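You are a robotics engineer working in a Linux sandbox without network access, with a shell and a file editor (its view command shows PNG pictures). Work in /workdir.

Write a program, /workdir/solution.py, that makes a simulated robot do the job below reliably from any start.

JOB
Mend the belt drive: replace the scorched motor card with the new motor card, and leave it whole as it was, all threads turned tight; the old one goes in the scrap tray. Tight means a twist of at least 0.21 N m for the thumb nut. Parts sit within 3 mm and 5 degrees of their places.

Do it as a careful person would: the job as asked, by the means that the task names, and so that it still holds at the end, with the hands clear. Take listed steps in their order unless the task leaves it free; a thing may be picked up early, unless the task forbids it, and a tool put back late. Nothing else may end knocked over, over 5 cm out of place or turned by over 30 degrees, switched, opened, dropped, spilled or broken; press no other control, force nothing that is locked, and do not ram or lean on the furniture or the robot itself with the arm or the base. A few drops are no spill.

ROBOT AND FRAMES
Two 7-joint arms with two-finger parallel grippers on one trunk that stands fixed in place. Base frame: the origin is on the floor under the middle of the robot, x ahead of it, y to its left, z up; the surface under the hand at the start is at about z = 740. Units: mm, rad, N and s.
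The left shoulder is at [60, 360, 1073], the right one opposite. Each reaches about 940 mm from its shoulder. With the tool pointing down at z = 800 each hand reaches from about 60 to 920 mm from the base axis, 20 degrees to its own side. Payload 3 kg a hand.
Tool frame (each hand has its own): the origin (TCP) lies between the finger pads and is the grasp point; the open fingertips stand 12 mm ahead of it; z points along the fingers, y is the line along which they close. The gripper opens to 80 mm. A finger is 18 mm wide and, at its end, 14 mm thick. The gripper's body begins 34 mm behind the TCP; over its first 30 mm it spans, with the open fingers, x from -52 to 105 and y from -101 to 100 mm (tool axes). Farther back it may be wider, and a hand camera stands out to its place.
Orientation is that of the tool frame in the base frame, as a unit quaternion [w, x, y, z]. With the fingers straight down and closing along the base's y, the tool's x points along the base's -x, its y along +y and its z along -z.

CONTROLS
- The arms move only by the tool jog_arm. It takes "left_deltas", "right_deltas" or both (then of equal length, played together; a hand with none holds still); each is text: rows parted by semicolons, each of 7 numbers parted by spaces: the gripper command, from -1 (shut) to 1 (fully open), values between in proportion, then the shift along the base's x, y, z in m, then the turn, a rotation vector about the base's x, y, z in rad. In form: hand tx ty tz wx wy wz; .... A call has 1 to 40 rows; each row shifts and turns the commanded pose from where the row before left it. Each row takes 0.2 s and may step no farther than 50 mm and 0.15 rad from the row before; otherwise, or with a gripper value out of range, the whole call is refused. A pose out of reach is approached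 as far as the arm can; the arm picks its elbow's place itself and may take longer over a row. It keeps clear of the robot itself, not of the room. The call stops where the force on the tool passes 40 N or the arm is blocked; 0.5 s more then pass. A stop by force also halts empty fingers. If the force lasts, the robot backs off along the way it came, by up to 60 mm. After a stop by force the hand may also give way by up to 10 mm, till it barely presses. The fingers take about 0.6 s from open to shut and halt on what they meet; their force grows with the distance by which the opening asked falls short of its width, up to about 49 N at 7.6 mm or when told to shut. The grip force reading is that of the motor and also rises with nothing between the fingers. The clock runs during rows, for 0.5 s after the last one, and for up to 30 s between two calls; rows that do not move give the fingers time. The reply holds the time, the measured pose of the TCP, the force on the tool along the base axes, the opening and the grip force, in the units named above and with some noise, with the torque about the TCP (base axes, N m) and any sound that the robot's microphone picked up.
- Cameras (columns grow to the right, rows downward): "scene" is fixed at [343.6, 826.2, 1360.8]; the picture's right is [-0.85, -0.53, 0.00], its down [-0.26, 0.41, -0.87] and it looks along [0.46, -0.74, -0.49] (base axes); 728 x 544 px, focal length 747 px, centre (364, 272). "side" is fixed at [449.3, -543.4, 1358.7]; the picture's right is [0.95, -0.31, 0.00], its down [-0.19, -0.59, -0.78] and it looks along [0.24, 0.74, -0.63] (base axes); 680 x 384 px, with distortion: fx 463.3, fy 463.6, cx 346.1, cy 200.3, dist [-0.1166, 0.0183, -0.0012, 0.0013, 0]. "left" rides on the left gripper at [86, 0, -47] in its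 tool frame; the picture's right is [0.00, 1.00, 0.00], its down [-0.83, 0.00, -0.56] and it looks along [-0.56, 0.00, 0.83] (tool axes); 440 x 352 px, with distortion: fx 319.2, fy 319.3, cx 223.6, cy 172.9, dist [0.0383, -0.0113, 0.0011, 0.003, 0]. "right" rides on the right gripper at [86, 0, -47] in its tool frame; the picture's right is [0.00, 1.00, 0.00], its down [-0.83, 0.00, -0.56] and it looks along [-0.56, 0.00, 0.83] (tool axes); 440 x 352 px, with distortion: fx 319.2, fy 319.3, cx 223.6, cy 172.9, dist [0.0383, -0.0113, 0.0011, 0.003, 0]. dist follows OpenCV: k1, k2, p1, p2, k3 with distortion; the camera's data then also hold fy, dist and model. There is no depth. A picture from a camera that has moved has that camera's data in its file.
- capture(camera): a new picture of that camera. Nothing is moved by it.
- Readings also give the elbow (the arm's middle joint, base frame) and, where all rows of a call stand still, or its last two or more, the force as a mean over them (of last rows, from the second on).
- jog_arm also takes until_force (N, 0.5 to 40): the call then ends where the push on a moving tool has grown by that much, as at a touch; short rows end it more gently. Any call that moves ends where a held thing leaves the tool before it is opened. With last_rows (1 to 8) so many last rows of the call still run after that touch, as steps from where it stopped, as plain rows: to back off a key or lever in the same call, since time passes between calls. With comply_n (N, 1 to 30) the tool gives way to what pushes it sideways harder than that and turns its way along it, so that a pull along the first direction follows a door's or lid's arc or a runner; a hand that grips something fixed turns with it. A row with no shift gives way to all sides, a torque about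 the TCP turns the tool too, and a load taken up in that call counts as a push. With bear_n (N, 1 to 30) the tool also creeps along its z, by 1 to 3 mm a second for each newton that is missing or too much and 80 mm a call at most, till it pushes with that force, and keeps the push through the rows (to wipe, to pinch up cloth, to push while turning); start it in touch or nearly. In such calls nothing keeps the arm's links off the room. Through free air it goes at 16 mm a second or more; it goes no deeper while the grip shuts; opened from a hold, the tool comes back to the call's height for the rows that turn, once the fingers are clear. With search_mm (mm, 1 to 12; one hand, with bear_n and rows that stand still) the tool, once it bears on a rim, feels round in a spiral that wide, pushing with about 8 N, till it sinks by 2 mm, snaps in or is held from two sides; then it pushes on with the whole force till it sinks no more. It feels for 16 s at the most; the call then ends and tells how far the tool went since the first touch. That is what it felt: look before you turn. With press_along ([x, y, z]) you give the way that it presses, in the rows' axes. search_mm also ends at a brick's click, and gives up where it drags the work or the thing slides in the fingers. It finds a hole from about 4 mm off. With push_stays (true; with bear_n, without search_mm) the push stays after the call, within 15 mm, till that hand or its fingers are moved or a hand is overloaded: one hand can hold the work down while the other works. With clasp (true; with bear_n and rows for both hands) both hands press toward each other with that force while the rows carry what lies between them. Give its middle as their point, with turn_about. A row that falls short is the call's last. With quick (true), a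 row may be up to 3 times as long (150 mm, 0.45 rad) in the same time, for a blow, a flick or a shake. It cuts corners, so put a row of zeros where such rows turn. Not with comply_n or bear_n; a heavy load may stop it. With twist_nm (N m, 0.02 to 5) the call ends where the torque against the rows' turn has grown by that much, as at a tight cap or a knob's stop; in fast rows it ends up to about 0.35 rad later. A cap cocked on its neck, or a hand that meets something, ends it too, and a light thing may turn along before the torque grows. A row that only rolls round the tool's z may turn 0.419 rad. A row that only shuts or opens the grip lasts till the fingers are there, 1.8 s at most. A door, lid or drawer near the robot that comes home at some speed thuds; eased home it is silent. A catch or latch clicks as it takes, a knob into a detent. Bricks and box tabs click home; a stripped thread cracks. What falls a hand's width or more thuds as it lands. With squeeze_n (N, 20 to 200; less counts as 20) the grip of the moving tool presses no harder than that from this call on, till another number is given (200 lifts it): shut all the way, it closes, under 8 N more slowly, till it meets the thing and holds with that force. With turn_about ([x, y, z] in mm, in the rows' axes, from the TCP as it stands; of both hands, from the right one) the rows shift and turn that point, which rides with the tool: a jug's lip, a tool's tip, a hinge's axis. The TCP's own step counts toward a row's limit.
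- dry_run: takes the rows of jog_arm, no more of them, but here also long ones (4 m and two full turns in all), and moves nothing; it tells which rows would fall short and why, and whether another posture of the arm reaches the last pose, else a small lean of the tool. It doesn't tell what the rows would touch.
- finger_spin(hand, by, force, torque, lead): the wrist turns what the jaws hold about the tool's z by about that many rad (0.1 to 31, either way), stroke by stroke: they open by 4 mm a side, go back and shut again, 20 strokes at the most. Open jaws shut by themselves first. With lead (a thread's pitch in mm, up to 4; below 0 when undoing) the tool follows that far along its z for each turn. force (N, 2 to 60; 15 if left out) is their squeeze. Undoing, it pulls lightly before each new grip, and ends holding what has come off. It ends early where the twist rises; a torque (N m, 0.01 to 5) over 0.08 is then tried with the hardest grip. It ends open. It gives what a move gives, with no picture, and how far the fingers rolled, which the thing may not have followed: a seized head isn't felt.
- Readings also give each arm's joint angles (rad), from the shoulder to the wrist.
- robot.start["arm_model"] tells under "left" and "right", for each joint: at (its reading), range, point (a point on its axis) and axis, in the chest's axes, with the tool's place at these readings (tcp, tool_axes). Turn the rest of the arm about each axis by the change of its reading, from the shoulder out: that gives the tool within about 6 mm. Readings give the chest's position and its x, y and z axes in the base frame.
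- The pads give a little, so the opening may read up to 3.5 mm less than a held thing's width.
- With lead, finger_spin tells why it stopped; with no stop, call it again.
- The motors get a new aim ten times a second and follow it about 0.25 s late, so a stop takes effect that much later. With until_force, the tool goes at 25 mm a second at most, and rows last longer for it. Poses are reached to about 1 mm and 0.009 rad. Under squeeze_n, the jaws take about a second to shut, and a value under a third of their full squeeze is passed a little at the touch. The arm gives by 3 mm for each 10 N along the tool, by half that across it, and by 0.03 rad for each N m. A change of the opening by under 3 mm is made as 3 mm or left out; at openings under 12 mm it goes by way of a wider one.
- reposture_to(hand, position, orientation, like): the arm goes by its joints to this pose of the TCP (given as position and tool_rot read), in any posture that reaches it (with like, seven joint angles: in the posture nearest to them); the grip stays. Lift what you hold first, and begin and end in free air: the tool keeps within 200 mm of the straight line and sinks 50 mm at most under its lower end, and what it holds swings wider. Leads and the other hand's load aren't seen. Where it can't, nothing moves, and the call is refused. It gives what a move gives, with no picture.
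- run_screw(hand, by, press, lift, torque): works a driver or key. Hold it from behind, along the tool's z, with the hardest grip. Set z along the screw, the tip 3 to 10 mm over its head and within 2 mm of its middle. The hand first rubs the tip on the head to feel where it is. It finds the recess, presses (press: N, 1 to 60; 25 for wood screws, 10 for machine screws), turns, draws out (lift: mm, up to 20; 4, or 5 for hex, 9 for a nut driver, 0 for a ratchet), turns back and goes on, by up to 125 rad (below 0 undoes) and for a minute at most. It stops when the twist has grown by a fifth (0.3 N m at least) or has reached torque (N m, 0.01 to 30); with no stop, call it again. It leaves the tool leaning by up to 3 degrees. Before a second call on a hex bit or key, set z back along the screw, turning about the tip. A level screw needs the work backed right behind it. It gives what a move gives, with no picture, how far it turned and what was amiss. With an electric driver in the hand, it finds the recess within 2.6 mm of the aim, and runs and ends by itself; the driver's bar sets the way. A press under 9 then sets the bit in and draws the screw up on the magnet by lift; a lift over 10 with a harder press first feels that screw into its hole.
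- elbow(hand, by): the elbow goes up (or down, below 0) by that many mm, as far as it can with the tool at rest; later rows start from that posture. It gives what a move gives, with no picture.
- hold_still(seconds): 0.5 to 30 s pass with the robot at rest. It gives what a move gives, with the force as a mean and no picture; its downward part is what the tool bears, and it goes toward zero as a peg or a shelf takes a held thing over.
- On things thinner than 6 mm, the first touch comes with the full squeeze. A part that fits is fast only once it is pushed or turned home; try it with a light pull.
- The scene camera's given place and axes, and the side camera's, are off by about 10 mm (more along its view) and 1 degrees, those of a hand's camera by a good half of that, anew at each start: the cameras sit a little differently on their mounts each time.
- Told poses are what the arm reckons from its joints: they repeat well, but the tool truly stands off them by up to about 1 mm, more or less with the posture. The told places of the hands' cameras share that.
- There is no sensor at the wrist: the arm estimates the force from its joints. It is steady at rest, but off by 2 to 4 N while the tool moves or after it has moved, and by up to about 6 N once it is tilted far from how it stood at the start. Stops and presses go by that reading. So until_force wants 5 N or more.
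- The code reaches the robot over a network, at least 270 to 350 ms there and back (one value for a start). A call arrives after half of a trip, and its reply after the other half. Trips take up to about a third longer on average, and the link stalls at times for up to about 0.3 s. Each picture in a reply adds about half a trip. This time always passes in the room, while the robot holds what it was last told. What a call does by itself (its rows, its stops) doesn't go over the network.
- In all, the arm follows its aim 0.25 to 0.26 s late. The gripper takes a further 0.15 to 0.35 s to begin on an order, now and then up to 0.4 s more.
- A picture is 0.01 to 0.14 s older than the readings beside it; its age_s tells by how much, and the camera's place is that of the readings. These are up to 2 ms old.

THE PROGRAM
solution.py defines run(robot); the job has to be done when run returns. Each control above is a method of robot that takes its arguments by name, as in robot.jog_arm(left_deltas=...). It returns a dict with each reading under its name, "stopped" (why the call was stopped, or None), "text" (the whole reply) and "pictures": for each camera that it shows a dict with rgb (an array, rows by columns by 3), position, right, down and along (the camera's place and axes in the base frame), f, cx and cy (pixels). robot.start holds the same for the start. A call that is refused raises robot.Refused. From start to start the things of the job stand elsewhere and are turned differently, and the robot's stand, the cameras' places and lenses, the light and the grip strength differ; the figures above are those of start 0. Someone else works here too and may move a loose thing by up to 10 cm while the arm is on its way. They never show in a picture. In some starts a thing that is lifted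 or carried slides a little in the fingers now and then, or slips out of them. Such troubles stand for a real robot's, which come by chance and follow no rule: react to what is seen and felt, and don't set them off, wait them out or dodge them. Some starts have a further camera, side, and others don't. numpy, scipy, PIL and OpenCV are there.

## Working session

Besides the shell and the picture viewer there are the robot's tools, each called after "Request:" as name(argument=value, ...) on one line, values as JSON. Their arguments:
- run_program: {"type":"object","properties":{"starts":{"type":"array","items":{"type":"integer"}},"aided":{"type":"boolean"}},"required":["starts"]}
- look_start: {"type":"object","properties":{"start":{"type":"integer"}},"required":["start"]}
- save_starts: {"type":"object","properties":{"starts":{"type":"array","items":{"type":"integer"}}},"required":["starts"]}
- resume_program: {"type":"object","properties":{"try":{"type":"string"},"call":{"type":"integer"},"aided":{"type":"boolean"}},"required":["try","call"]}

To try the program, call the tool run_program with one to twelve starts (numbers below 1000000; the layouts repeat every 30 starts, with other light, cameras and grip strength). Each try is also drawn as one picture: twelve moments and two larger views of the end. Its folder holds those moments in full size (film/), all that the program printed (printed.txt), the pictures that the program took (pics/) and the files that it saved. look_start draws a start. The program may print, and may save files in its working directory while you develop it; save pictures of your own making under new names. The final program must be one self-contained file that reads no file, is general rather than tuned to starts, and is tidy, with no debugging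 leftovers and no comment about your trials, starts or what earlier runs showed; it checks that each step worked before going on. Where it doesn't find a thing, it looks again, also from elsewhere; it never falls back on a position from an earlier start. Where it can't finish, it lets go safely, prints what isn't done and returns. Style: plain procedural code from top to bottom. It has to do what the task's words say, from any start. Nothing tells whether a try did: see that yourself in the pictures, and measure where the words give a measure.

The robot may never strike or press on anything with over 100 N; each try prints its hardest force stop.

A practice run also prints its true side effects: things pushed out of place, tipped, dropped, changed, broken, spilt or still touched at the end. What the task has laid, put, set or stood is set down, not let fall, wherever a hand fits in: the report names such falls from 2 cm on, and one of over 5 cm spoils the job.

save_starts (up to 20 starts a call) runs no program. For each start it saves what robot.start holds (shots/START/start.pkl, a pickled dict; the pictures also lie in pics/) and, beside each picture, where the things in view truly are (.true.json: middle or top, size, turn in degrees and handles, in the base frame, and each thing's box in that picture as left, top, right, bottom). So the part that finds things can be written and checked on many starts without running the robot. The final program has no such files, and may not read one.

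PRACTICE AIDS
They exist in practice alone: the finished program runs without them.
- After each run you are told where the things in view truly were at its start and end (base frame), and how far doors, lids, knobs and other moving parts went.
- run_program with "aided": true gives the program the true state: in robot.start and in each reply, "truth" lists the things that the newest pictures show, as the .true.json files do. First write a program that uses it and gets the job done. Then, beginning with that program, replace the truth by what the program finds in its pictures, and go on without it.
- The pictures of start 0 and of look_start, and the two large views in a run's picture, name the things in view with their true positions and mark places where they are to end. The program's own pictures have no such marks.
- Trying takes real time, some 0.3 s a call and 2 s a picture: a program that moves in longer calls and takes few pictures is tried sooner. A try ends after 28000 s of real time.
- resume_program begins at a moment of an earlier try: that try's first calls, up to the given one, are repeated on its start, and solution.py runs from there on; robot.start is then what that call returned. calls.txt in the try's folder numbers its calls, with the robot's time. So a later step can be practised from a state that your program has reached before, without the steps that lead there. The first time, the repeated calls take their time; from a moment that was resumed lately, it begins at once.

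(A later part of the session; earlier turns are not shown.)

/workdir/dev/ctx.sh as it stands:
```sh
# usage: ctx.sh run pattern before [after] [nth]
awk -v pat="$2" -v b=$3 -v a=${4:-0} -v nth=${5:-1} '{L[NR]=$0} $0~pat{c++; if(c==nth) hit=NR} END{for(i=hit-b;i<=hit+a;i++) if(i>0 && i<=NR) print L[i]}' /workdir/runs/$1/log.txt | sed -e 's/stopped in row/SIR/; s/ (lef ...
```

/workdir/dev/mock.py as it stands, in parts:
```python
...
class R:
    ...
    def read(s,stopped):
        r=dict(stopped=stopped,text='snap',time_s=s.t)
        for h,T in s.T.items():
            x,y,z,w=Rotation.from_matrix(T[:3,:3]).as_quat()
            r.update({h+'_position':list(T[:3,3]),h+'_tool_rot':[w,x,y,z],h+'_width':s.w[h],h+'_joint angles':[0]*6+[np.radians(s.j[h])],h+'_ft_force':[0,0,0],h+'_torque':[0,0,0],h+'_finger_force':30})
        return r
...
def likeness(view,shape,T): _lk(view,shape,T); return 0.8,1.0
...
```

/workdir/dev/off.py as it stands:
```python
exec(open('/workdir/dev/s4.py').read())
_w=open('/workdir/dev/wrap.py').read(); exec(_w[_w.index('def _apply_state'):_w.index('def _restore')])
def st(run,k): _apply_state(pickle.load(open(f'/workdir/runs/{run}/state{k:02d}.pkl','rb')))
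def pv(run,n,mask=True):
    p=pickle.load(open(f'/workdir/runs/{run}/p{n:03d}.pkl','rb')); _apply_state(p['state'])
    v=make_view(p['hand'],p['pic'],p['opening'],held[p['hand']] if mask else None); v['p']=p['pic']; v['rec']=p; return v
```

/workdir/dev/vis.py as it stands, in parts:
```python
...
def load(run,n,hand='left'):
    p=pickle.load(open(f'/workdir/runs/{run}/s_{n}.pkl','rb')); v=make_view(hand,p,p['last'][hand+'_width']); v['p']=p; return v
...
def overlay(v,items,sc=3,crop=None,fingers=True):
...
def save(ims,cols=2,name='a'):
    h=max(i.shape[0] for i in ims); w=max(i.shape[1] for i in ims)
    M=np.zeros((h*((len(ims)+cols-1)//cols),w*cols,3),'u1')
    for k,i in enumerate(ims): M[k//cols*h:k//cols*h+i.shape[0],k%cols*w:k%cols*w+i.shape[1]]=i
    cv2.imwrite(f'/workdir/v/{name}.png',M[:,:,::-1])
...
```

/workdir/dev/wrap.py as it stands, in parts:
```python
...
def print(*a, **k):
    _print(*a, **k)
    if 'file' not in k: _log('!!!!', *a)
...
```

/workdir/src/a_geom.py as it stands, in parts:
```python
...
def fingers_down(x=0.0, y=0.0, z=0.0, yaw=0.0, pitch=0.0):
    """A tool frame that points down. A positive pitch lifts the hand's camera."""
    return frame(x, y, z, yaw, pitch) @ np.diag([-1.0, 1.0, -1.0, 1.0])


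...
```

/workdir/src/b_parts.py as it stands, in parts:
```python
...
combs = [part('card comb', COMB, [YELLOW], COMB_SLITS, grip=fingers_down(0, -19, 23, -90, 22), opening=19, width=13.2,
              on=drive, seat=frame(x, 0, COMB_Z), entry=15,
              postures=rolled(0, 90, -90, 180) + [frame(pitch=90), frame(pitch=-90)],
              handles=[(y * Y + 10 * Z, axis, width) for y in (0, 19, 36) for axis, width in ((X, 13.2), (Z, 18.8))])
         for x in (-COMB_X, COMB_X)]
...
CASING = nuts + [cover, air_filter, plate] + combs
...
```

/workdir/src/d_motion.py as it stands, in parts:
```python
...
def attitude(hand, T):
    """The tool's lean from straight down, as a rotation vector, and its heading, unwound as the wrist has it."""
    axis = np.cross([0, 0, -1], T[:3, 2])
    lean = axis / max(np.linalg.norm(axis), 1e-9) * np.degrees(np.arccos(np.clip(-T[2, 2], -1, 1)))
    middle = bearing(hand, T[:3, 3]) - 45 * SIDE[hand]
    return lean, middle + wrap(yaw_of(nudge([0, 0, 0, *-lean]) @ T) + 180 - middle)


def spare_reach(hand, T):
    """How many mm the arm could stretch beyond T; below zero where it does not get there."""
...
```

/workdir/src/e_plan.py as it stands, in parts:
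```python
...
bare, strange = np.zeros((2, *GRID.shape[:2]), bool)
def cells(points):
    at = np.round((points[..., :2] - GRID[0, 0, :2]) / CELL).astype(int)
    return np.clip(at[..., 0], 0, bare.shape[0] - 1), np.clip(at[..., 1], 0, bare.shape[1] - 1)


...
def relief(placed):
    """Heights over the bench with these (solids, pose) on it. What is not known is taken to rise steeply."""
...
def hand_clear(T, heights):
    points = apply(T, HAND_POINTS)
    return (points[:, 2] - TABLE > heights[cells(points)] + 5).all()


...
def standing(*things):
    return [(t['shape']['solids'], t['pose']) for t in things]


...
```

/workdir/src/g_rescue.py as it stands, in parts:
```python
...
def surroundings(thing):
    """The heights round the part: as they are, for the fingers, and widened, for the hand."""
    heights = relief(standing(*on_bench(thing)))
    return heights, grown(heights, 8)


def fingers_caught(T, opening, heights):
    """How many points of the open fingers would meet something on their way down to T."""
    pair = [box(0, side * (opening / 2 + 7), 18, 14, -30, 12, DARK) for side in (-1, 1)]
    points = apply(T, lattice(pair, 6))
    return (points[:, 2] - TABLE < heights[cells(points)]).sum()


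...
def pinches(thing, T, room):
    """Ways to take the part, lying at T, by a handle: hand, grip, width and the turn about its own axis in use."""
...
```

View /workdir/v/a.png

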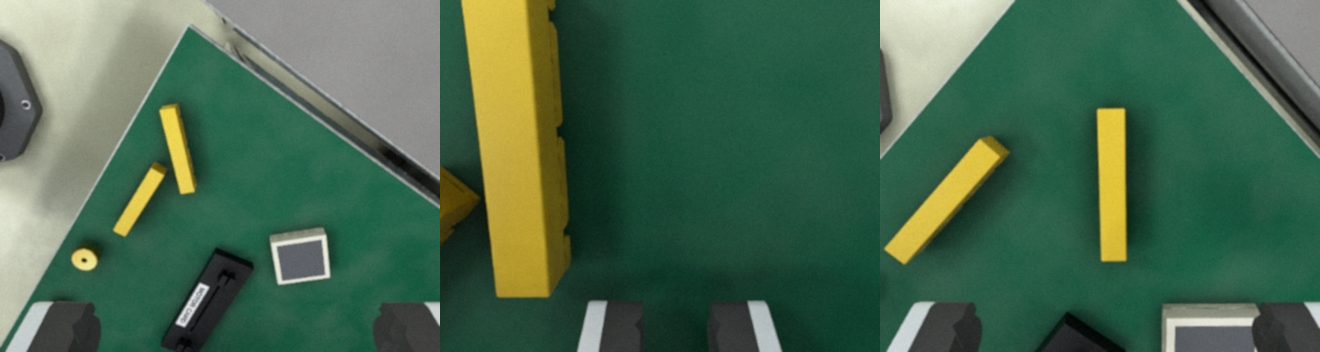

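```bash
cd /workdir; cat > dev/u4.py <<'E'
exec(open('/workdir/dev/off.py').read())
st('021_start49',13); v=pv('021_start49',53); t=combs[1]; t['barred']=[]
room=surroundings(t)
for hand,g,w,yaw in pinches(t,t['pose'],room)[:12]:
    P=t['pose']@g; print(hand,P[:3,3].round(0),round(attitude(hand,P)[1]),attitude(hand,P)[0].round(0),w,fingers_caught(P,w+10,room[0]),fingers_caught(P,w+16,room[0]))
P=fingers_down(575,538,754,-47); print(spare_reach('left',P),hand_clear(P,room[1]),fingers_caught(P,24,room[0]))
h=room[0]; i,j=cells(np.array([575.,538])); print(h[i-8:i+9:2,j-8:j+9:2].round(0)); print(bare[i-8:i+9:2,j-8:j+9:2]*1)
E
python dev/u4.py
```

```text
left [625. 487. 754.] -47 [0. 0. 0.] 13.2 16 24
left [625. 487. 756.] -47 [11. 10.  0.] 13.2 16 24
left [613. 499. 756.] -47 [11. 10.  0.] 13.2 28 34
left [613. 499. 754.] -47 [0. 0. 0.] 13.2 32 48
237.5791967776991 False 0
[[0. 0. 0. 0. 0. 0. 0. 0. 0.]
 [0. 0. 0. 0. 0. 0. 0. 0. 0.]
 [0. 0. 0. 0. 0. 0. 0. 0. 0.]
 [0. 0. 0. 0. 0. 0. 0. 0. 0.]
 [0. 0. 0. 0. 0. 0. 0. 0. 0.]
 [0. 0. 0. 0. 0. 0. 0. 0. 0.]
 [0. 0. 0. 0. 0. 0. 0. 0. 0.]
 [0. 0. 0. 0. 0. 0. 0. 0. 0.]
 [0. 0. 0. 0. 0. 0. 0. 0. 0.]]
[[0 0 0 0 0 0 0 0 0]
 [1 1 1 1 1 1 1 1 1]
 [1 1 1 1 1 1 1 1 1]
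 [1 1 1 1 1 1 1 1 1]
 [1 1 1 1 1 1 1 1 1]
 [1 1 1 1 1 1 1 1 1]
 [1 1 1 1 1 1 1 1 1]
 [1 1 1 1 1 1 1 1 1]
 [1 1 1 1 1 1 1 1 1]]
```

```bash
cd /workdir; grep -h close-up runs/021_start*/log.txt | awk '{n=$2" "$3; if($2=="cover")n="cover"; a[n]=a[n]" "$(NF-1)} END{for(k in a) print k, a[k]}' | cut -c1-300; cat > dev/u5.py <<'E'
exec(open('/workdir/dev/off.py').read())
import re,glob
ims=[]
for s in (40,43,45,46,50,53,44):
    L=open(f'/workdir/runs/021_start{s}/log.txt').read().split('\n'); k=0
    for i,l in enumerate(L):
        m=re.match(r'#\d+ PIC (\d+) \w+ descend',l)
        if m and ('nut' in L[i+1] or 'filter is no' in L[i+1]) and k<2 and ('!!!!' in L[i+1] or s in (40,46,44)):
            v=pv(f'021_start{s}',int(m[1])); k+=1+(s in (40,46,44))
            t=min(CASING,key=lambda t:np.linalg.norm(t['pose'][:2,3]-v['tool'][:2,3]) if t['on'] is None else 1e9)
            print(s,m[1],t['name'],likeness(v,t['shape'],t['pose']),[x['centre'] for x in v['rec']['truth'] if t['name'] in x['name']],t['pose'][:2,3].round(0))
            ims.append(overlay(v,[(t['shape'],t['pose'])],1))
save(ims[:12],4)
E
python dev/u5.py
```

```text
scorched card  0.21
drive 0.88  0.88 0.88 0.88
card comb  1.00 0.99 0.99 0.99 1.00 1.00 0.96 0.97 0.99 0.93 0.98 0.92 1.00 0.95 0.99 0.99 0.99 0.99 0.98 0.96 0.97 0.97 0.97 0.98 0.98 0.93 0.83 0.77 0.97
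drive 0.89  0.89
drive 0.90  0.90
drive 0.72  0.72
drive 0.82  0.82
thumb nut  0.11 0.75 0.25 0.20 0.14 0.48 0.49 0.16 0.48 0.14 0.11 0.24 0.78 0.69 0.68 0.30 0.37
fan plate  0.72 0.94 0.71 0.87 0.91 0.83 0.84
drive 0.91  0.91 0.91
drive 0.84  0.84 0.84 0.84
new card  0.60
cover  0.93 0.92 0.93 0.84 0.88 0.93 0.94 0.87
air filter  0.64 0.86 0.80 0.73 0.91 0.76 0.94
40 84 thumb nut (np.float32(0.10982639), np.float64(0.8098524454537992)) [[581.0, -179.0, 748.0], [768.0, 72.0, 748.0]] [768.  73.]
43 33 thumb nut (np.float32(0.08645629), 1.0) [[583.0, -180.0, 748.0], [765.0, 72.0, 748.0]] [764.  73.]
43 115 air filter (np.float32(-0.5785668), np.float64(0.7072472410170375)) [[666.0, -362.0, 747.0]] [ 595. -312.]
45 93 thumb nut (np.float32(0.075874545), np.float64(0.6351109343868246)) [[587.0, -180.0, 748.0], [765.0, 72.0, 748.0]] [766.  72.]
45 97 thumb nut (np.float32(-0.40000004), np.float64(0.6181532766441815)) [[587.0, -180.0, 748.0], [816.0, 46.0, 748.0]] [766.  72.]
46 83 thumb nut (np.float32(0.23876075), np.float64(0.770910291304053)) [[575.0, -168.0, 748.0], [766.0, 168.0, 748.0]] [767. 168.]
50 90 thumb nut (np.float32(-0.2513074), np.float64(0.45027868872317045)) [[586.0, -181.0, 748.0], [740.0, 179.0, 748.0]] [739. 180.]
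50 92 thumb nut (np.float32(-0.11963685), np.float64(0.406678672382459)) [[586.0, -181.0, 748.0], [740.0, 179.0, 748.0]] [738. 180.]
44 50 thumb nut (np.float32(0.48199856), 1.0) [[813.0, 479.0, 748.0], [670.0, -58.0, 878.0]] [813. 478.]
```

View /workdir/v/a.png

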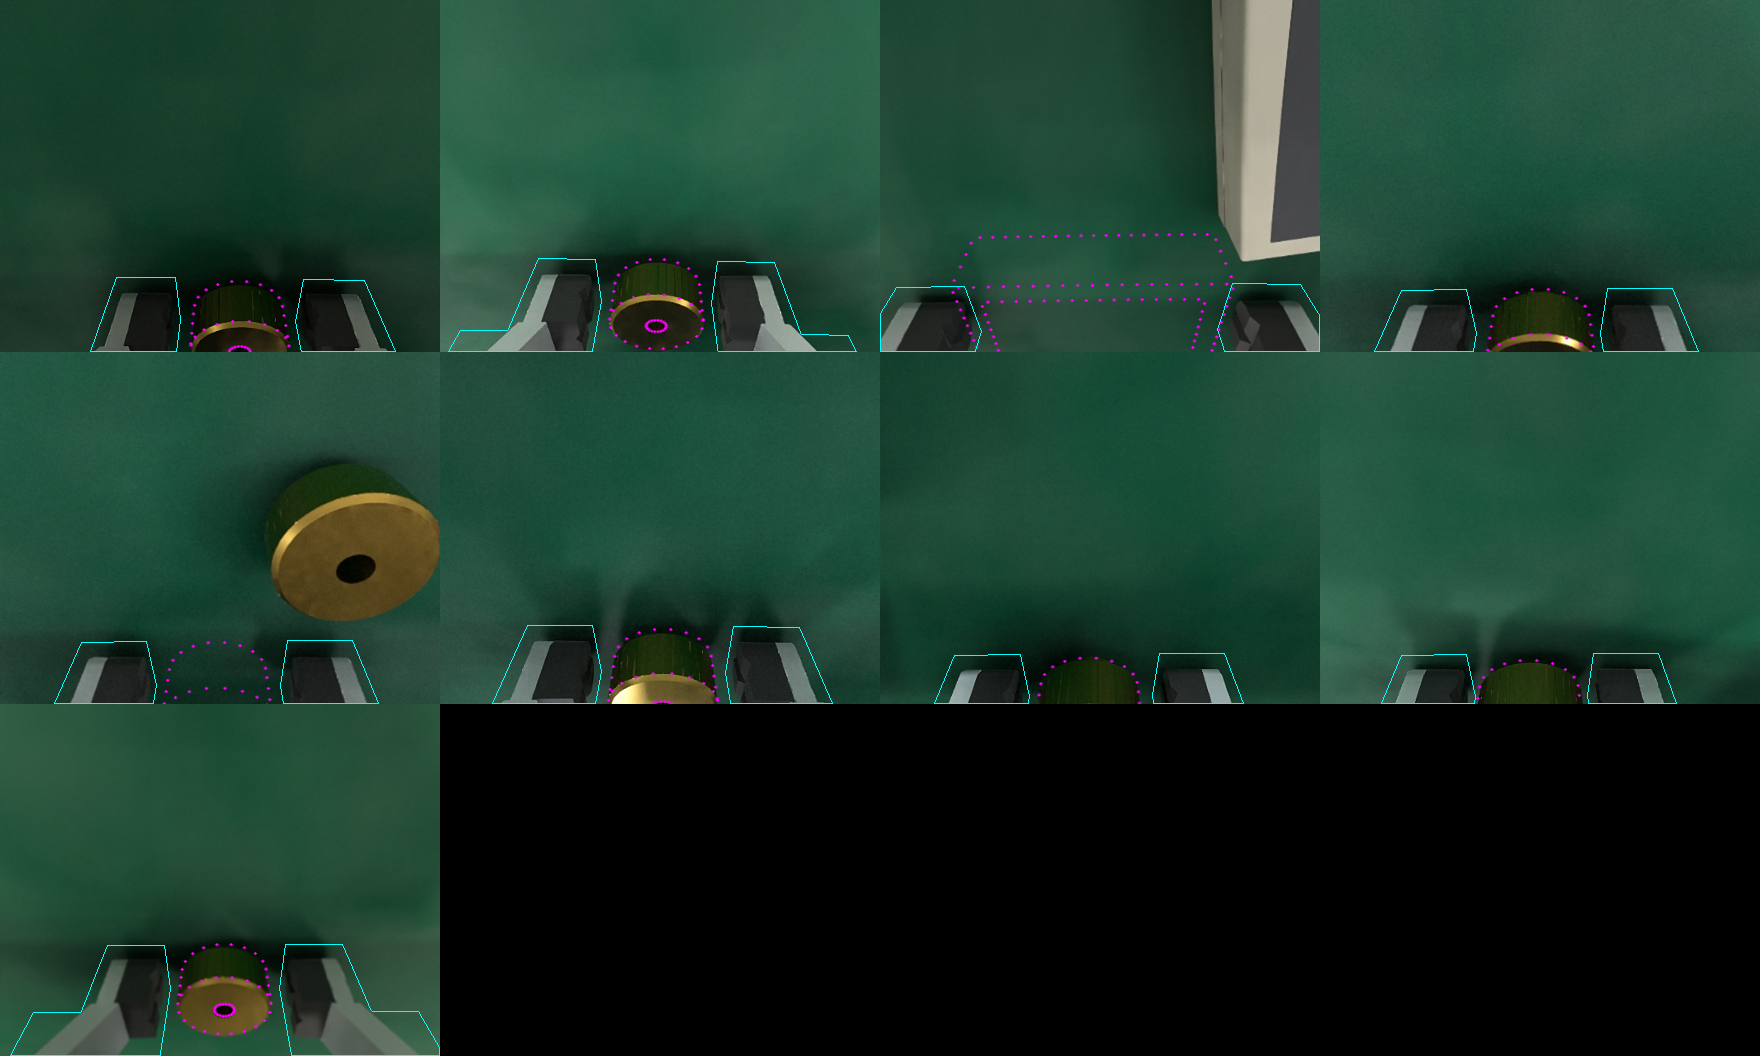

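```bash
cd /workdir; grep -n -E '!!!!' runs/021_start47/log.txt | cut -c1-100; sh dev/ctx.sh 021_start47 'slid in the fingers|does not come to rest' 400 0 1 170 | awk '/STEP 12/{f=1} f' | head -52
```

```text
124:!!!! Setback: the thumb nut slipped out of the fingers.
446:!!!! Setback: the new card slid in the fingers.
482:!!!! Setback: the new card does not come to rest in its place.
647:!!!! Setback: the new card does not come to rest in its place.
816:!!!! Setback: the new card does not come to rest in its place.
866:!!!! Setback: the new card slipped out of the fingers.
1038:!!!! Setback: the new card does not come to rest in its place.
1040:!!!! Setback: there is no room to put the new card down.
1041:!!!! Setback: there is no room to put the new card down.
1043:!!!! Setback: there is no room to put the new card down.
1044:!!!! Setback: there is no room to put the new card down.
1045:!!!! Setback: there is no room to put the new card down.
1046:!!!! Setback: there is no room to put the new card down.
1047:!!!! Setback: there is no room to put the new card down.
1048:!!!! Setback: there is no room to put the new card down.
1049:!!!! Setback: there is no room to put the new card down.
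1050:!!!! Setback: there is no room to put the new card down.
1051:!!!! Not done: fit the new card; refit the card comb; refit the card comb; refit the fan plate;
==== STEP 12 fit_new_card  t=836 call=280
#281 r go<travel<travel [401.1, -519.8, 1100.7] y0 l0 e 1.1 0.2 0.7|0.0 0.2 0.2 F -0 0 -0 Tz 0.15 w 79.5 0.1 j-32 
#282 l go<travel<inspect [781.5, 366.3, 964.0] y1 l10 e -0.1 0.9 0.4|-0.0 0.2 0.5 F 1 -0 2 Tz -0.09 w 79.5 0.0 j6 
#283 PIC 57 left inspect<look_over<fit_new_card
   recognise card holder True (816.2 365.7 740.0|-56.1 0.0 0.0) edge 0.83 like 0.72 share 1.00
     TRUE card holder [817.0, 366.0, 752.0] -57.0 0 [740.0, 764.0]
#284 l go<travel<inspect [671.6, 18.3, 929.6] y-92 l10 e -0.4 0.4 -0.0|0.1 -0.1 -0.1 F 0 3 2 Tz -0.17 w 79.5 0.1 j-45 
#285 PIC 58 left inspect<fetch<fit_new_card
   recognise drive True (671.0 18.9 740.0|-90.5 0.0 0.0) edge 0.66 like 0.61 share 1.00
     TRUE drive chassis [672.0, 19.0, 810.0] -91.0 0 [740.0, 881.0]
#286 l go<travel<inspect [816.9, 364.5, 929.9] y-56 l10 e 0.7 -1.2 0.3|-0.3 -0.2 -0.2 F -1 0 1 Tz -0.14 w 79.5 0.1 j-46 
#287 PIC 59 left inspect<reach_for<pick
   recognise card holder True (815.8 365.3 740.0|-56.1 0.0 0.0) edge 0.79 like 0.86 share 1.00
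     TRUE card holder [817.0, 366.0, 752.0] -57.0 0 [740.0, 764.0]
#288 l go<descend<reach_for [816.0, 365.4, 871.4] y-56 l10 e 0.3 -0.1 -0.6|0.1 0.4 -0.1 F -0 2 2 Tz -0.07 w 16.0 0.0 j-45 
#289 l go<settle<descend [815.5, 365.1, 834.3] y-56 l10 e -0.2 -0.4 0.3|-0.2 -0.2 0.4 F 0 1 2 Tz -0.14 w 16.0 0.0 j-44 
#290 l feel<sink<descend [815.6, 365.2, 811.4] y-56 l10 e 0.1 0.1 -0.6|-0.0 -0.0 -0.0 F 0 2 3 Tz -0.1 w 16.0 0.0 j-44 
#291 l set_jaws<grasp<pick [815.7, 365.3, 811.7] y-56 l10 e 0.1 0.1 0.3|0.0 0.0 0.0 F 0 2 3 Tz -0.11 w 9.5 40.8 j-44 
   took new card (815.7 365.5 745.0|-56.1 0.0 0.0) [ 0.27  0.   -0.26  0.    0.25  0.  ]
#292 l feel<lift<pick [815.7, 365.8, 894.4] y-56 l10 e 0.0 0.5 0.7|-0.0 -0.0 -0.0 F 2 2 -1 Tz -0.09 w 9.0 41.0 j-45 
#293 l go<lift<pick [816.1, 365.4, 971.0] y-56 l10 e 0.4 -0.4 -0.7|0.0 -0.0 0.1 F 1 2 0 Tz -0.05 w 9.0 41.5 j-46 
#294 PIC 60 left measure_grasp<pick<fetch
   grasp new card [ 0.16 -0.   10.31  0.    0.08 -0.  ] ['0.83', '0.66', '0.79', '0.80'] (815.2 366.8 893.9|-55.7 -0.2 0.0)
     TRUE motor card [816.0, 366.0, 929.0] -56.0 0 [893.0, 965.0]
     TRUE scorched motor card [895.0, -286.0, 747.0] -63.0 86 [740.0, 755.0]
#295 l go<travel<lower [816.1, 364.2, 981.5] y-56 l10 e -0.6 0.3 -0.6|-0.2 -0.0 -0.1 F -0 1 0 Tz -0.09 w 9.0 41.4 j-47 
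#296 PIC 61 left measure_grasp<lower<put
   grasp new card [ 0.16 -0.   10.31  0.    0.08 -0.  ] ['0.83', '0.66', '0.79', '0.80'] (815.1 365.5 904.4|-56.3 -0.2 -0.1)
     TRUE motor card [816.0, 365.0, 939.0] -56.0 0 [903.0, 975.0]
     TRUE scorched motor card [895.0, -286.0, 747.0] -63.0 86 [740.0, 755.0]
#297 l go<settle<lower [816.7, 364.0, 848.3] y-56 l10 e -0.0 0.1 1.2|0.3 -0.3 -0.2 F 0 1 2 Tz -0.08 w 9.0 40.5 j-44 
#298 l feel<sink<lower [817.1, 363.4, 833.4] y-56 l10 e 0.4 -0.6 13.3|0.1 0.1 0.1 F 0 0 2 Tz -0.05 w 9.0 41.3 j-44 ['SIR 13: FORCE
#299 l feel<sink<lower [817.8, 364.0, 824.4] y-56 l10 e 0.7 0.6 4.3|-0.3 0.2 0.0 F 0 0 1 Tz -0.07 w 9.0 41.4 j-44 ['SIR 18: FORCE
#300 l set_jaws<let_go<put [817.0, 363.8, 824.4] y-56 l10 e -0.8 -0.2 0.0|0.0 0.0 0.0 F 0 1 2 Tz -0.09 w 16.0 0.1 j-44 
#301 l go<let_go<put [816.8, 363.5, 864.4] y-56 l10 e -0.2 -0.3 0.0|-0.0 -0.0 0.0 F 0 0 0 Tz -0.13 w 16.0 0.2 j-45 
!!!! Setback: the new card slid in the fingers.
```

```bash
cd /workdir; sed -n 447,500p runs/021_start47/log.txt | grep -v scorched | sed -e 's/stopped in row/SIR/; s/ (left hand)//; s/, as far along as.*//; s/; the commanded.*//' -e 's/^\(#[0-9]*\) [0-9]*\/[0-9]*/\1/' -e 's/ j-\?[0-9]* -\?[0-9]* -\?[0-9]* / j/' | cut -c1-160; grep -E 'grasp new card' runs/021_start47/log.txt | cut -c19-60 | uniq -c | head -20
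```

```text
#302 l feel<recover [816.8, 363.9, 929.1] y-56 l10 e 0.0 0.4 -0.5|-0.0 -0.0 0.0 F -1 1 -0 Tz -0.08 w 16.0 0.1 j-46 
#303 l go<travel<inspect [781.7, 364.8, 964.3] y0 l10 e 0.4 -0.3 0.7|0.1 0.3 -0.2 F 1 1 1 Tz -0.15 w 80.0 0.0 j5 
#304 PIC 62 left inspect<look_over<fit_new_card
   recognise card holder True (815.6 364.7 740.0|-55.6 0.0 0.0) edge 0.76 like 0.72 share 1.00
     TRUE card holder [816.0, 366.0, 752.0] -56.0 0 [740.0, 764.0]
#305 l go<travel<inspect [670.8, 19.1, 929.5] y-90 l10 e -0.2 0.2 -0.1|-0.0 -0.0 -0.0 F 2 2 2 Tz -0.03 w 80.0 0.0 j-44 
#306 PIC 63 left inspect<fetch<fit_new_card
   recognise drive True (671.2 19.2 740.0|-90.5 0.0 0.0) edge 0.68 like 0.60 share 0.99
     TRUE drive chassis [672.0, 19.0, 810.0] -91.0 0 [740.0, 881.0]
#307 l go<travel<inspect [814.9, 365.1, 928.9] y-56 l10 e -0.7 0.4 -0.7|-0.2 -0.0 -0.0 F -0 -0 -0 Tz -0.21 w 80.0 0.1 j-46 
#308 PIC 64 left inspect<reach_for<pick
   recognise card holder True (815.6 364.6 740.0|-55.7 0.0 0.0) edge 0.80 like 0.86 share 1.00
     TRUE card holder [816.0, 366.0, 752.0] -56.0 0 [740.0, 764.0]
#309 l go<descend<reach_for [816.2, 363.4, 872.0] y-56 l10 e 0.6 -1.0 0.0|-0.0 -0.1 -0.0 F 0 1 2 Tz -0.09 w 16.5 0.1 j-45 
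#310 l go<settle<descend [816.1, 365.0, 834.2] y-56 l10 e 0.5 0.6 0.2|0.2 0.3 0.0 F 0 1 2 Tz -0.1 w 16.5 0.0 j-43 
#311 l feel<sink<descend [815.9, 365.1, 812.4] y-56 l10 e -0.2 0.1 0.4|0.0 0.0 0.0 F 1 2 1 Tz -0.14 w 16.5 0.0 j-43 
#312 l set_jaws<grasp<pick [815.8, 365.2, 812.3] y-56 l10 e -0.1 0.1 -0.1|0.0 0.0 0.0 F 1 2 1 Tz -0.17 w 9.5 40.7 j-43 
   took new card (815.6 364.4 745.0|-55.7 0.0 0.0) [-0.61  0.    0.19  0.   -0.31  0.  ]
#313 l feel<lift<pick [815.4, 364.9, 894.1] y-56 l10 e -0.4 -0.3 -0.2|0.0 0.0 0.0 F 1 1 -1 Tz -0.19 w 9.5 40.8 j-45 
#314 l go<lift<pick [816.1, 364.9, 972.1] y-56 l10 e 0.7 0.0 -0.2|-0.1 0.1 0.0 F -0 1 -0 Tz -0.17 w 9.5 41.0 j-47 
#315 PIC 65 left measure_grasp<pick<fetch
   grasp new card [-0.61  0.    0.19  0.   -0.31  0.  ] ['0.76', '0.68', '0.80', '0.77'] (816.2 364.2 904.8|-55.6 -0.1 -0.2)
     TRUE motor card [816.0, 364.0, 941.0] -56.0 0 [905.0, 977.0]
#316 l go<travel<lower [670.8, 19.6, 972.2] y-90 l10 e -0.4 -0.1 -0.1|-0.1 0.2 0.1 F 1 2 0 Tz -0.05 w 9.5 41.4 j-45 
#317 PIC 66 left measure_grasp<lower<put
   grasp new card [-0.61  0.    0.19  0.   -0.31  0.  ] ['0.76', '0.68', '0.80', '0.77'] (670.6 18.9 904.9|-90.5 -0.1 -0.2)
     TRUE motor card [671.0, 19.0, 941.0] -90.0 0 [905.0, 978.0]
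#318 l go<settle<lower [671.0, 19.5, 905.2] y-90 l10 e -0.2 -0.2 0.9|0.1 -0.6 0.1 F -0 2 2 Tz -0.2 w 9.5 40.9 j-42 
#319 l go<settle<lower [671.1, 19.5, 903.7] y-91 l10 e -0.1 -0.2 -0.6|-0.0 0.2 -0.4 F 1 1 1 Tz -0.14 w 9.5 41.1 j-43 
#320 l feel<sink<lower [671.9, 19.8, 841.5] y-91 l10 e 0.8 0.3 15.5|0.0 -0.0 0.0 F 1 2 1 Tz -0.08 w 9.5 41.3 j-41 
#321 l feel<sink<lower [671.9, 19.9, 827.9] y-91 l10 e 0.8 0.4 1.9|0.0 -0.0 0.0 F 0 1 6 Tz -0.14 w 9.5 41.3 j-41 
#322 l feel<lower<put [671.6, 19.8, 826.2] y-91 l10 e -0.3 -0.1 3.3|0.0 -0.2 0.1 F 1 2 10 Tz -0.14 w 9.5 41.3 j-41 
#323 l go<lower<put [670.8, 20.1, 898.8] y-90 l10 e -0.4 0.4 -5.5|-0.1 0.2 0.1 F 0 2 -0 Tz -0.15 w 9.5 40.9 j-43 
!!!! Setback: the new card does not come to rest in its place.
#324 l feel<recover [670.8, 20.1, 973.4] y-90 l10 e 0.0 0.0 1.0|0.0 0.0 -0.0 F 0 2 -0 Tz -0.15 w 9.5 41.0 j-45 
#325 l go<travel<lower [815.1, 365.5, 970.9] y-56 l11 e -0.1 0.4 -1.4|0.0 0.3 -0.1 F -0 -0 1 Tz -0.14 w 9.5 40.8 j-47 
#326 PIC 67 left measure_grasp<lower<put
   grasp new card [-0.61  0.    0.19  0.   -0.31  0.  ] ['0.76', '0.68', '0.80', '0.77'] (815.0 365.1 903.6|-55.8 0.2 -0.2)
     TRUE motor card [816.0, 365.0, 940.0] -56.0 0 [904.0, 976.0]
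#327 l go<settle<lower [815.6, 364.1, 838.0] y-56 l10 e 0.4 -1.0 0.7|-0.0 -0.1 0.0 F 1 1 1 Tz -0.07 w 9.5 41.7 j-43 
#328 l go<settle<lower [815.5, 365.9, 837.5] y-56 l10 e 0.3 0.8 0.2|-0.0 -0.1 0.0 F 1 -0 1 Tz -0.11 w 9.5 41.3 j-44 
#329 l go<settle<lower [814.8, 364.6, 837.4] y-56 l10 e -0.4 -0.5 0.1|-0.0 -0.1 0.0 F 1 1 2 Tz -0.14 w 9.5 41.0 j-43 
#330 l go<settle<lower [815.4, 365.6, 836.7] y-56 l10 e 0.2 0.5 -0.6|-0.1 0.0 0.0 F 1 1 2 Tz -0.05 w 9.5 41.3 j-44 
#331 l feel<sink<lower [816.0, 364.6, 823.7] y-56 l11 e 0.6 -1.0 13.4|0.6 0.2 0.1 F 1 1 2 Tz -0.08 w 9.5 41.4 j-43 ['SIR 14: FORCE
#332 l feel<sink<lower [815.3, 365.3, 823.8] y-56 l10 e -0.7 0.7 13.5|-0.3 -0.2 -0.1 F 0 1 2 Tz -0.1 w 9.5 40.6 j-43 ['SIR 7: FORCE
#333 l go<lower<put [815.2, 365.3, 836.9] y-56 l10 e -0.0 0.2 -0.4|-0.5 0.1 0.0 F 1 1 1 Tz -0.19 w 9.5 40.7 j-44 
#334 PIC 68 left measure_grasp<lower<put
   grasp new card [-0.61  0.    0.19  0.   -0.31  0.  ] ['0.76', '0.68', '0.80', '0.77'] (815.5 364.3 769.6|-55.6 -0.4 -0.3)
     TRUE motor card [815.0, 365.0, 806.0] -56.0 0 [770.0, 842.0]
#335 l go<settle<lower [815.2, 365.3, 837.0] y-56 l10 e -0.0 0.2 -0.3|0.1 -0.3 -0.0 F -0 1 1 Tz -0.2 w 9.5 40.8 j-43 
      2 [ 0.16 -0.   10.31  0.    0.08 -0.  ] ['0.
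     43 [-0.61  0.    0.19  0.   -0.31  0.  ] ['0.
     18 [-0.39  0.    0.98  0.    0.09  0.  ] ['0.
```

```bash
cd /workdir; ls runs/021_start43 | grep -v '^p[0-9]\|^state'; tail -5 runs/021_start43/printed.txt; for s in 36 43 50; do sh dev/ctx.sh 021_start$s 'fell short' 3 0 1 200; done; grep -h 'leant' runs/021_start*/log.txt | grep -o "the [a-z ]* leant" | sort | uniq -c; grep -l leant runs/0[12]*/log.txt
```

```text
calls.txt
film
film.png
log.txt
pics
printed.txt
solution.py
Setback: the fingers lost the nut.
Setback: the fingers lost the nut.
Setback: the fingers lost the nut.
Not done: refit the thumb nut; refit the thumb nut; put the card holder back; put the drive back.
sim 1832 real 2703 calls 700 pics 155
#360 l set_jaws<let_go<put [846.1, 104.0, 765.7] y-180 l26 e -0.1 -0.2 -0.4|-0.2 0.1 -0.1 F 1 1 -0 Tz -0.12 w 19.0 0.2 j-144 ['the left forearm leant on something, up to 35 N', 'hardest press of base,
#361 l go<let_go<put [840.3, 107.2, 791.9] y-180 l25 e -5.8 3.2 -13.8|0.7 0.9 -0.1 F 0 1 0 Tz -0.19 w 19.0 0.1 j-146 ['the left forearm leant on something, up to 34 N', 'hardest press of base, trunk o
#362 l go<let_go<put [835.5, 111.1, 778.5] y-180 l25 e 1.0 0.7 0.4|0.1 -0.0 0.0 F 2 1 0 Tz -0.04 w 19.0 0.1 j-145 ['hardest press of base, trunk or arm so far: 41 N']
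!!!! Setback: the left arm fell short.
#641 l feel<recover [592.3, -47.4, 930.8] y96 l1 e 0.8 2.9 0.8|0.3 0.2 0.4 F -1 -1 -3 Tz 0.03 w 10.1 0.0 j-195 
#642 l go<travel<inspect [593.4, -46.4, 934.2] y77 l1 e -2.3 -7.0 -40.8|0.1 1.5 176.6 F 1 -4 -1 Tz 0.11 w 79.9 0.2 j-209 ['left hand out of reach, approached as far as the arm can: row 5 (row 5: joint
#643 l go<travel<inspect [590.3, -53.4, 893.7] y77 l1 e -0.8 -0.0 0.3|0.2 -0.0 -0.1 F 2 -1 0 Tz 0.17 w 79.9 0.1 j-208 
!!!! Setback: the left arm fell short.
#164 l set_jaws<let_go<put [842.5, 190.6, 772.6] y-134 l27 e 0.5 -0.9 1.0|0.1 -0.4 -0.1 F -0 -1 0 Tz 0.03 w 18.9 0.1 j-93 ['the left forearm leant on something, up to 36 N', 'hardest press of base, tr
#165 l go<let_go<put [836.2, 189.4, 800.0] y-135 l27 e -6.3 -1.2 -12.6|0.3 0.9 -0.5 F 1 -0 -1 Tz -0.01 w 18.9 0.0 j-94 ['the left forearm leant on something, up to 35 N', 'hardest press of base, trunk
#166 l go<let_go<put [830.2, 187.2, 787.2] y-135 l27 e 0.3 -1.0 -0.2|0.1 0.0 0.1 F 1 1 3 Tz -0.01 w 18.9 0.1 j-93 ['hardest press of base, trunk or arm so far: 36 N']
!!!! Setback: the left arm fell short.
     43 the left forearm leant
      3 the left wrist leant
runs/021_start36/log.txt
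runs/021_start47/log.txt
runs/021_start50/log.txt
runs/021_start54/log.txt
```

```bash
cd /workdir; grep -B3 -m2 'leant' runs/021_start47/log.txt | cut -c1-230; sh dev/ctx.sh 021_start43 'fell short' 7 0 1 330; grep -n 'SIR\|stopped' runs/021_start50/log.txt | grep -v FORCE | cut -c1-260 | head -3
```

```text
     TRUE thumb nut [656.0, 190.0, 748.0] -47.0 0 [740.0, 757.0]
     TRUE thumb nut [669.0, -22.0, 878.0] -152.0 180 [870.0, 887.0]
#113 366/816 l go<settle<lower [637.9, -270.6, 792.6] y-225 l48 e -0.5 -0.2 -0.2|0.3 -0.1 -0.1 F 1 2 0 Tz -0.18 w 27.0 41.0 j34 74 14 -123 
#114 370/825 l feel<sink<lower [637.3, -271.1, 767.2] y-225 l48 e -0.6 -0.5 1.4|-0.0 0.0 0.1 F 1 1 1 Tz -0.13 w 27.0 40.1 j35 78 13 -124 ['the left wrist leant on something, up to 11 N']
#115 372/829 l set_jaws<let_go<put [637.3, -272.1, 767.1] y-225 l48 e 0.0 -1.0 -0.1|-0.1 -0.1 -0.2 F 1 3 1 Tz -0.22 w 42.0 0.0 j35 78 13 -124 ['the left wrist leant on something, up to 14 N']
#638 l wind_back<tighten_nut<refit_nut [597.7, -37.8, 888.7] y36 l0 e 2.0 1.6 -0.6|-0.1 -0.1 1.0 F -2 -2 -2 Tz 0.02 w 41.8 0.0 j85 
#639 l stroke<tighten_nut<refit_nut [592.1, -50.8, 891.4] y96 l1 e -5.6 -13.0 2.7|-1.1 0.1 -1.7 F 2 -11 -4 Tz 0.04 w 0.0 27.4 j-194 ['SIR 14: the held thing left the tool
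!!!! Setback: the fingers lost the nut.
#640 l set_jaws<recover [591.5, -50.3, 891.6] y96 l1 e -0.6 0.5 0.2|0.2 0.0 -0.1 F 0 -3 -1 Tz 0.06 w 10.1 0.0 j-194 
#641 l feel<recover [592.3, -47.4, 930.8] y96 l1 e 0.8 2.9 0.8|0.3 0.2 0.4 F -1 -1 -3 Tz 0.03 w 10.1 0.0 j-195 
#642 l go<travel<inspect [593.4, -46.4, 934.2] y77 l1 e -2.3 -7.0 -40.8|0.1 1.5 176.6 F 1 -4 -1 Tz 0.11 w 79.9 0.2 j-209 ['left hand out of reach, approached as far as the arm can: row 5 (row 5: joint 7 at its end (1 is at the shoulder); short by 1.0 mm and 0.105 rad)']
#643 l go<travel<inspect [590.3, -53.4, 893.7] y77 l1 e -0.8 -0.0 0.3|0.2 -0.0 -0.1 F 2 -1 0 Tz 0.17 w 79.9 0.1 j-208 
!!!! Setback: the left arm fell short.
227:#162 438/710 l feel<sink<lower [835.7, 189.1, 775.8] y-135 l26 e 3.8 0.0 15.5|-0.1 -0.6 0.1 F -1 -0 1 Tz 0.07 w 12.8 43.9 j14 64 2 -94 ['the left forearm leant on something, up to 33 N', 'stopped in row 15 (left hand): the arm was blocked (forearm on somet
366:#253 662/931 l feel<fit_new_card [622.2, 41.5, 839.7] y-90 l0 e 0.2 -1.5 16.3|0.1 0.1 -0.2 F -1 2 5 Tz 0.07 w 9.9 1.7 j6 38 25 -47 ['heard: snap', 'hardest press of base, trunk or arm so far: 36 N', 'stopped in row 18 (left hand): the force on the tool pas
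```

```bash
cd /workdir; python - <<'E'
import json,glob,collections
c=collections.Counter()
for f in glob.glob('shots/*/**/*.true.json',recursive=True)+glob.glob('shots/*/*.true.json'):
    d=json.load(open(f)); 
    for t in (d if isinstance(d,list) else d.get('things',[])): c[t['name']]+=1
print(c)
E
cat > dev/u6.py <<'E'
exec(open('/workdir/dev/off.py').read())
ims=[]
for s in (36,40,43,44,45,46,47,48,49,50,53,54):
    st(f'021_start{s}',1)
    h=relief(standing(holder,tray,drive)); im=np.stack([h*.9,bare*90+h*0,h*.9+strange*~bare*40],-1).clip(0,255).astype('u1')
    im=np.ascontiguousarray(im[::-1,::-1]); cv2.putText(im,str(s),(5,20),0,.7,(255,255,255),2); ims.append(im)
save(ims,4)
E
python dev/u6.py
```

```text
Counter({'thumb nut': 256, 'drive chassis': 128, 'drive cover': 128, 'motor card': 128, 'scrap': 128, 'scrap tray': 84, 'card holder': 24})
```

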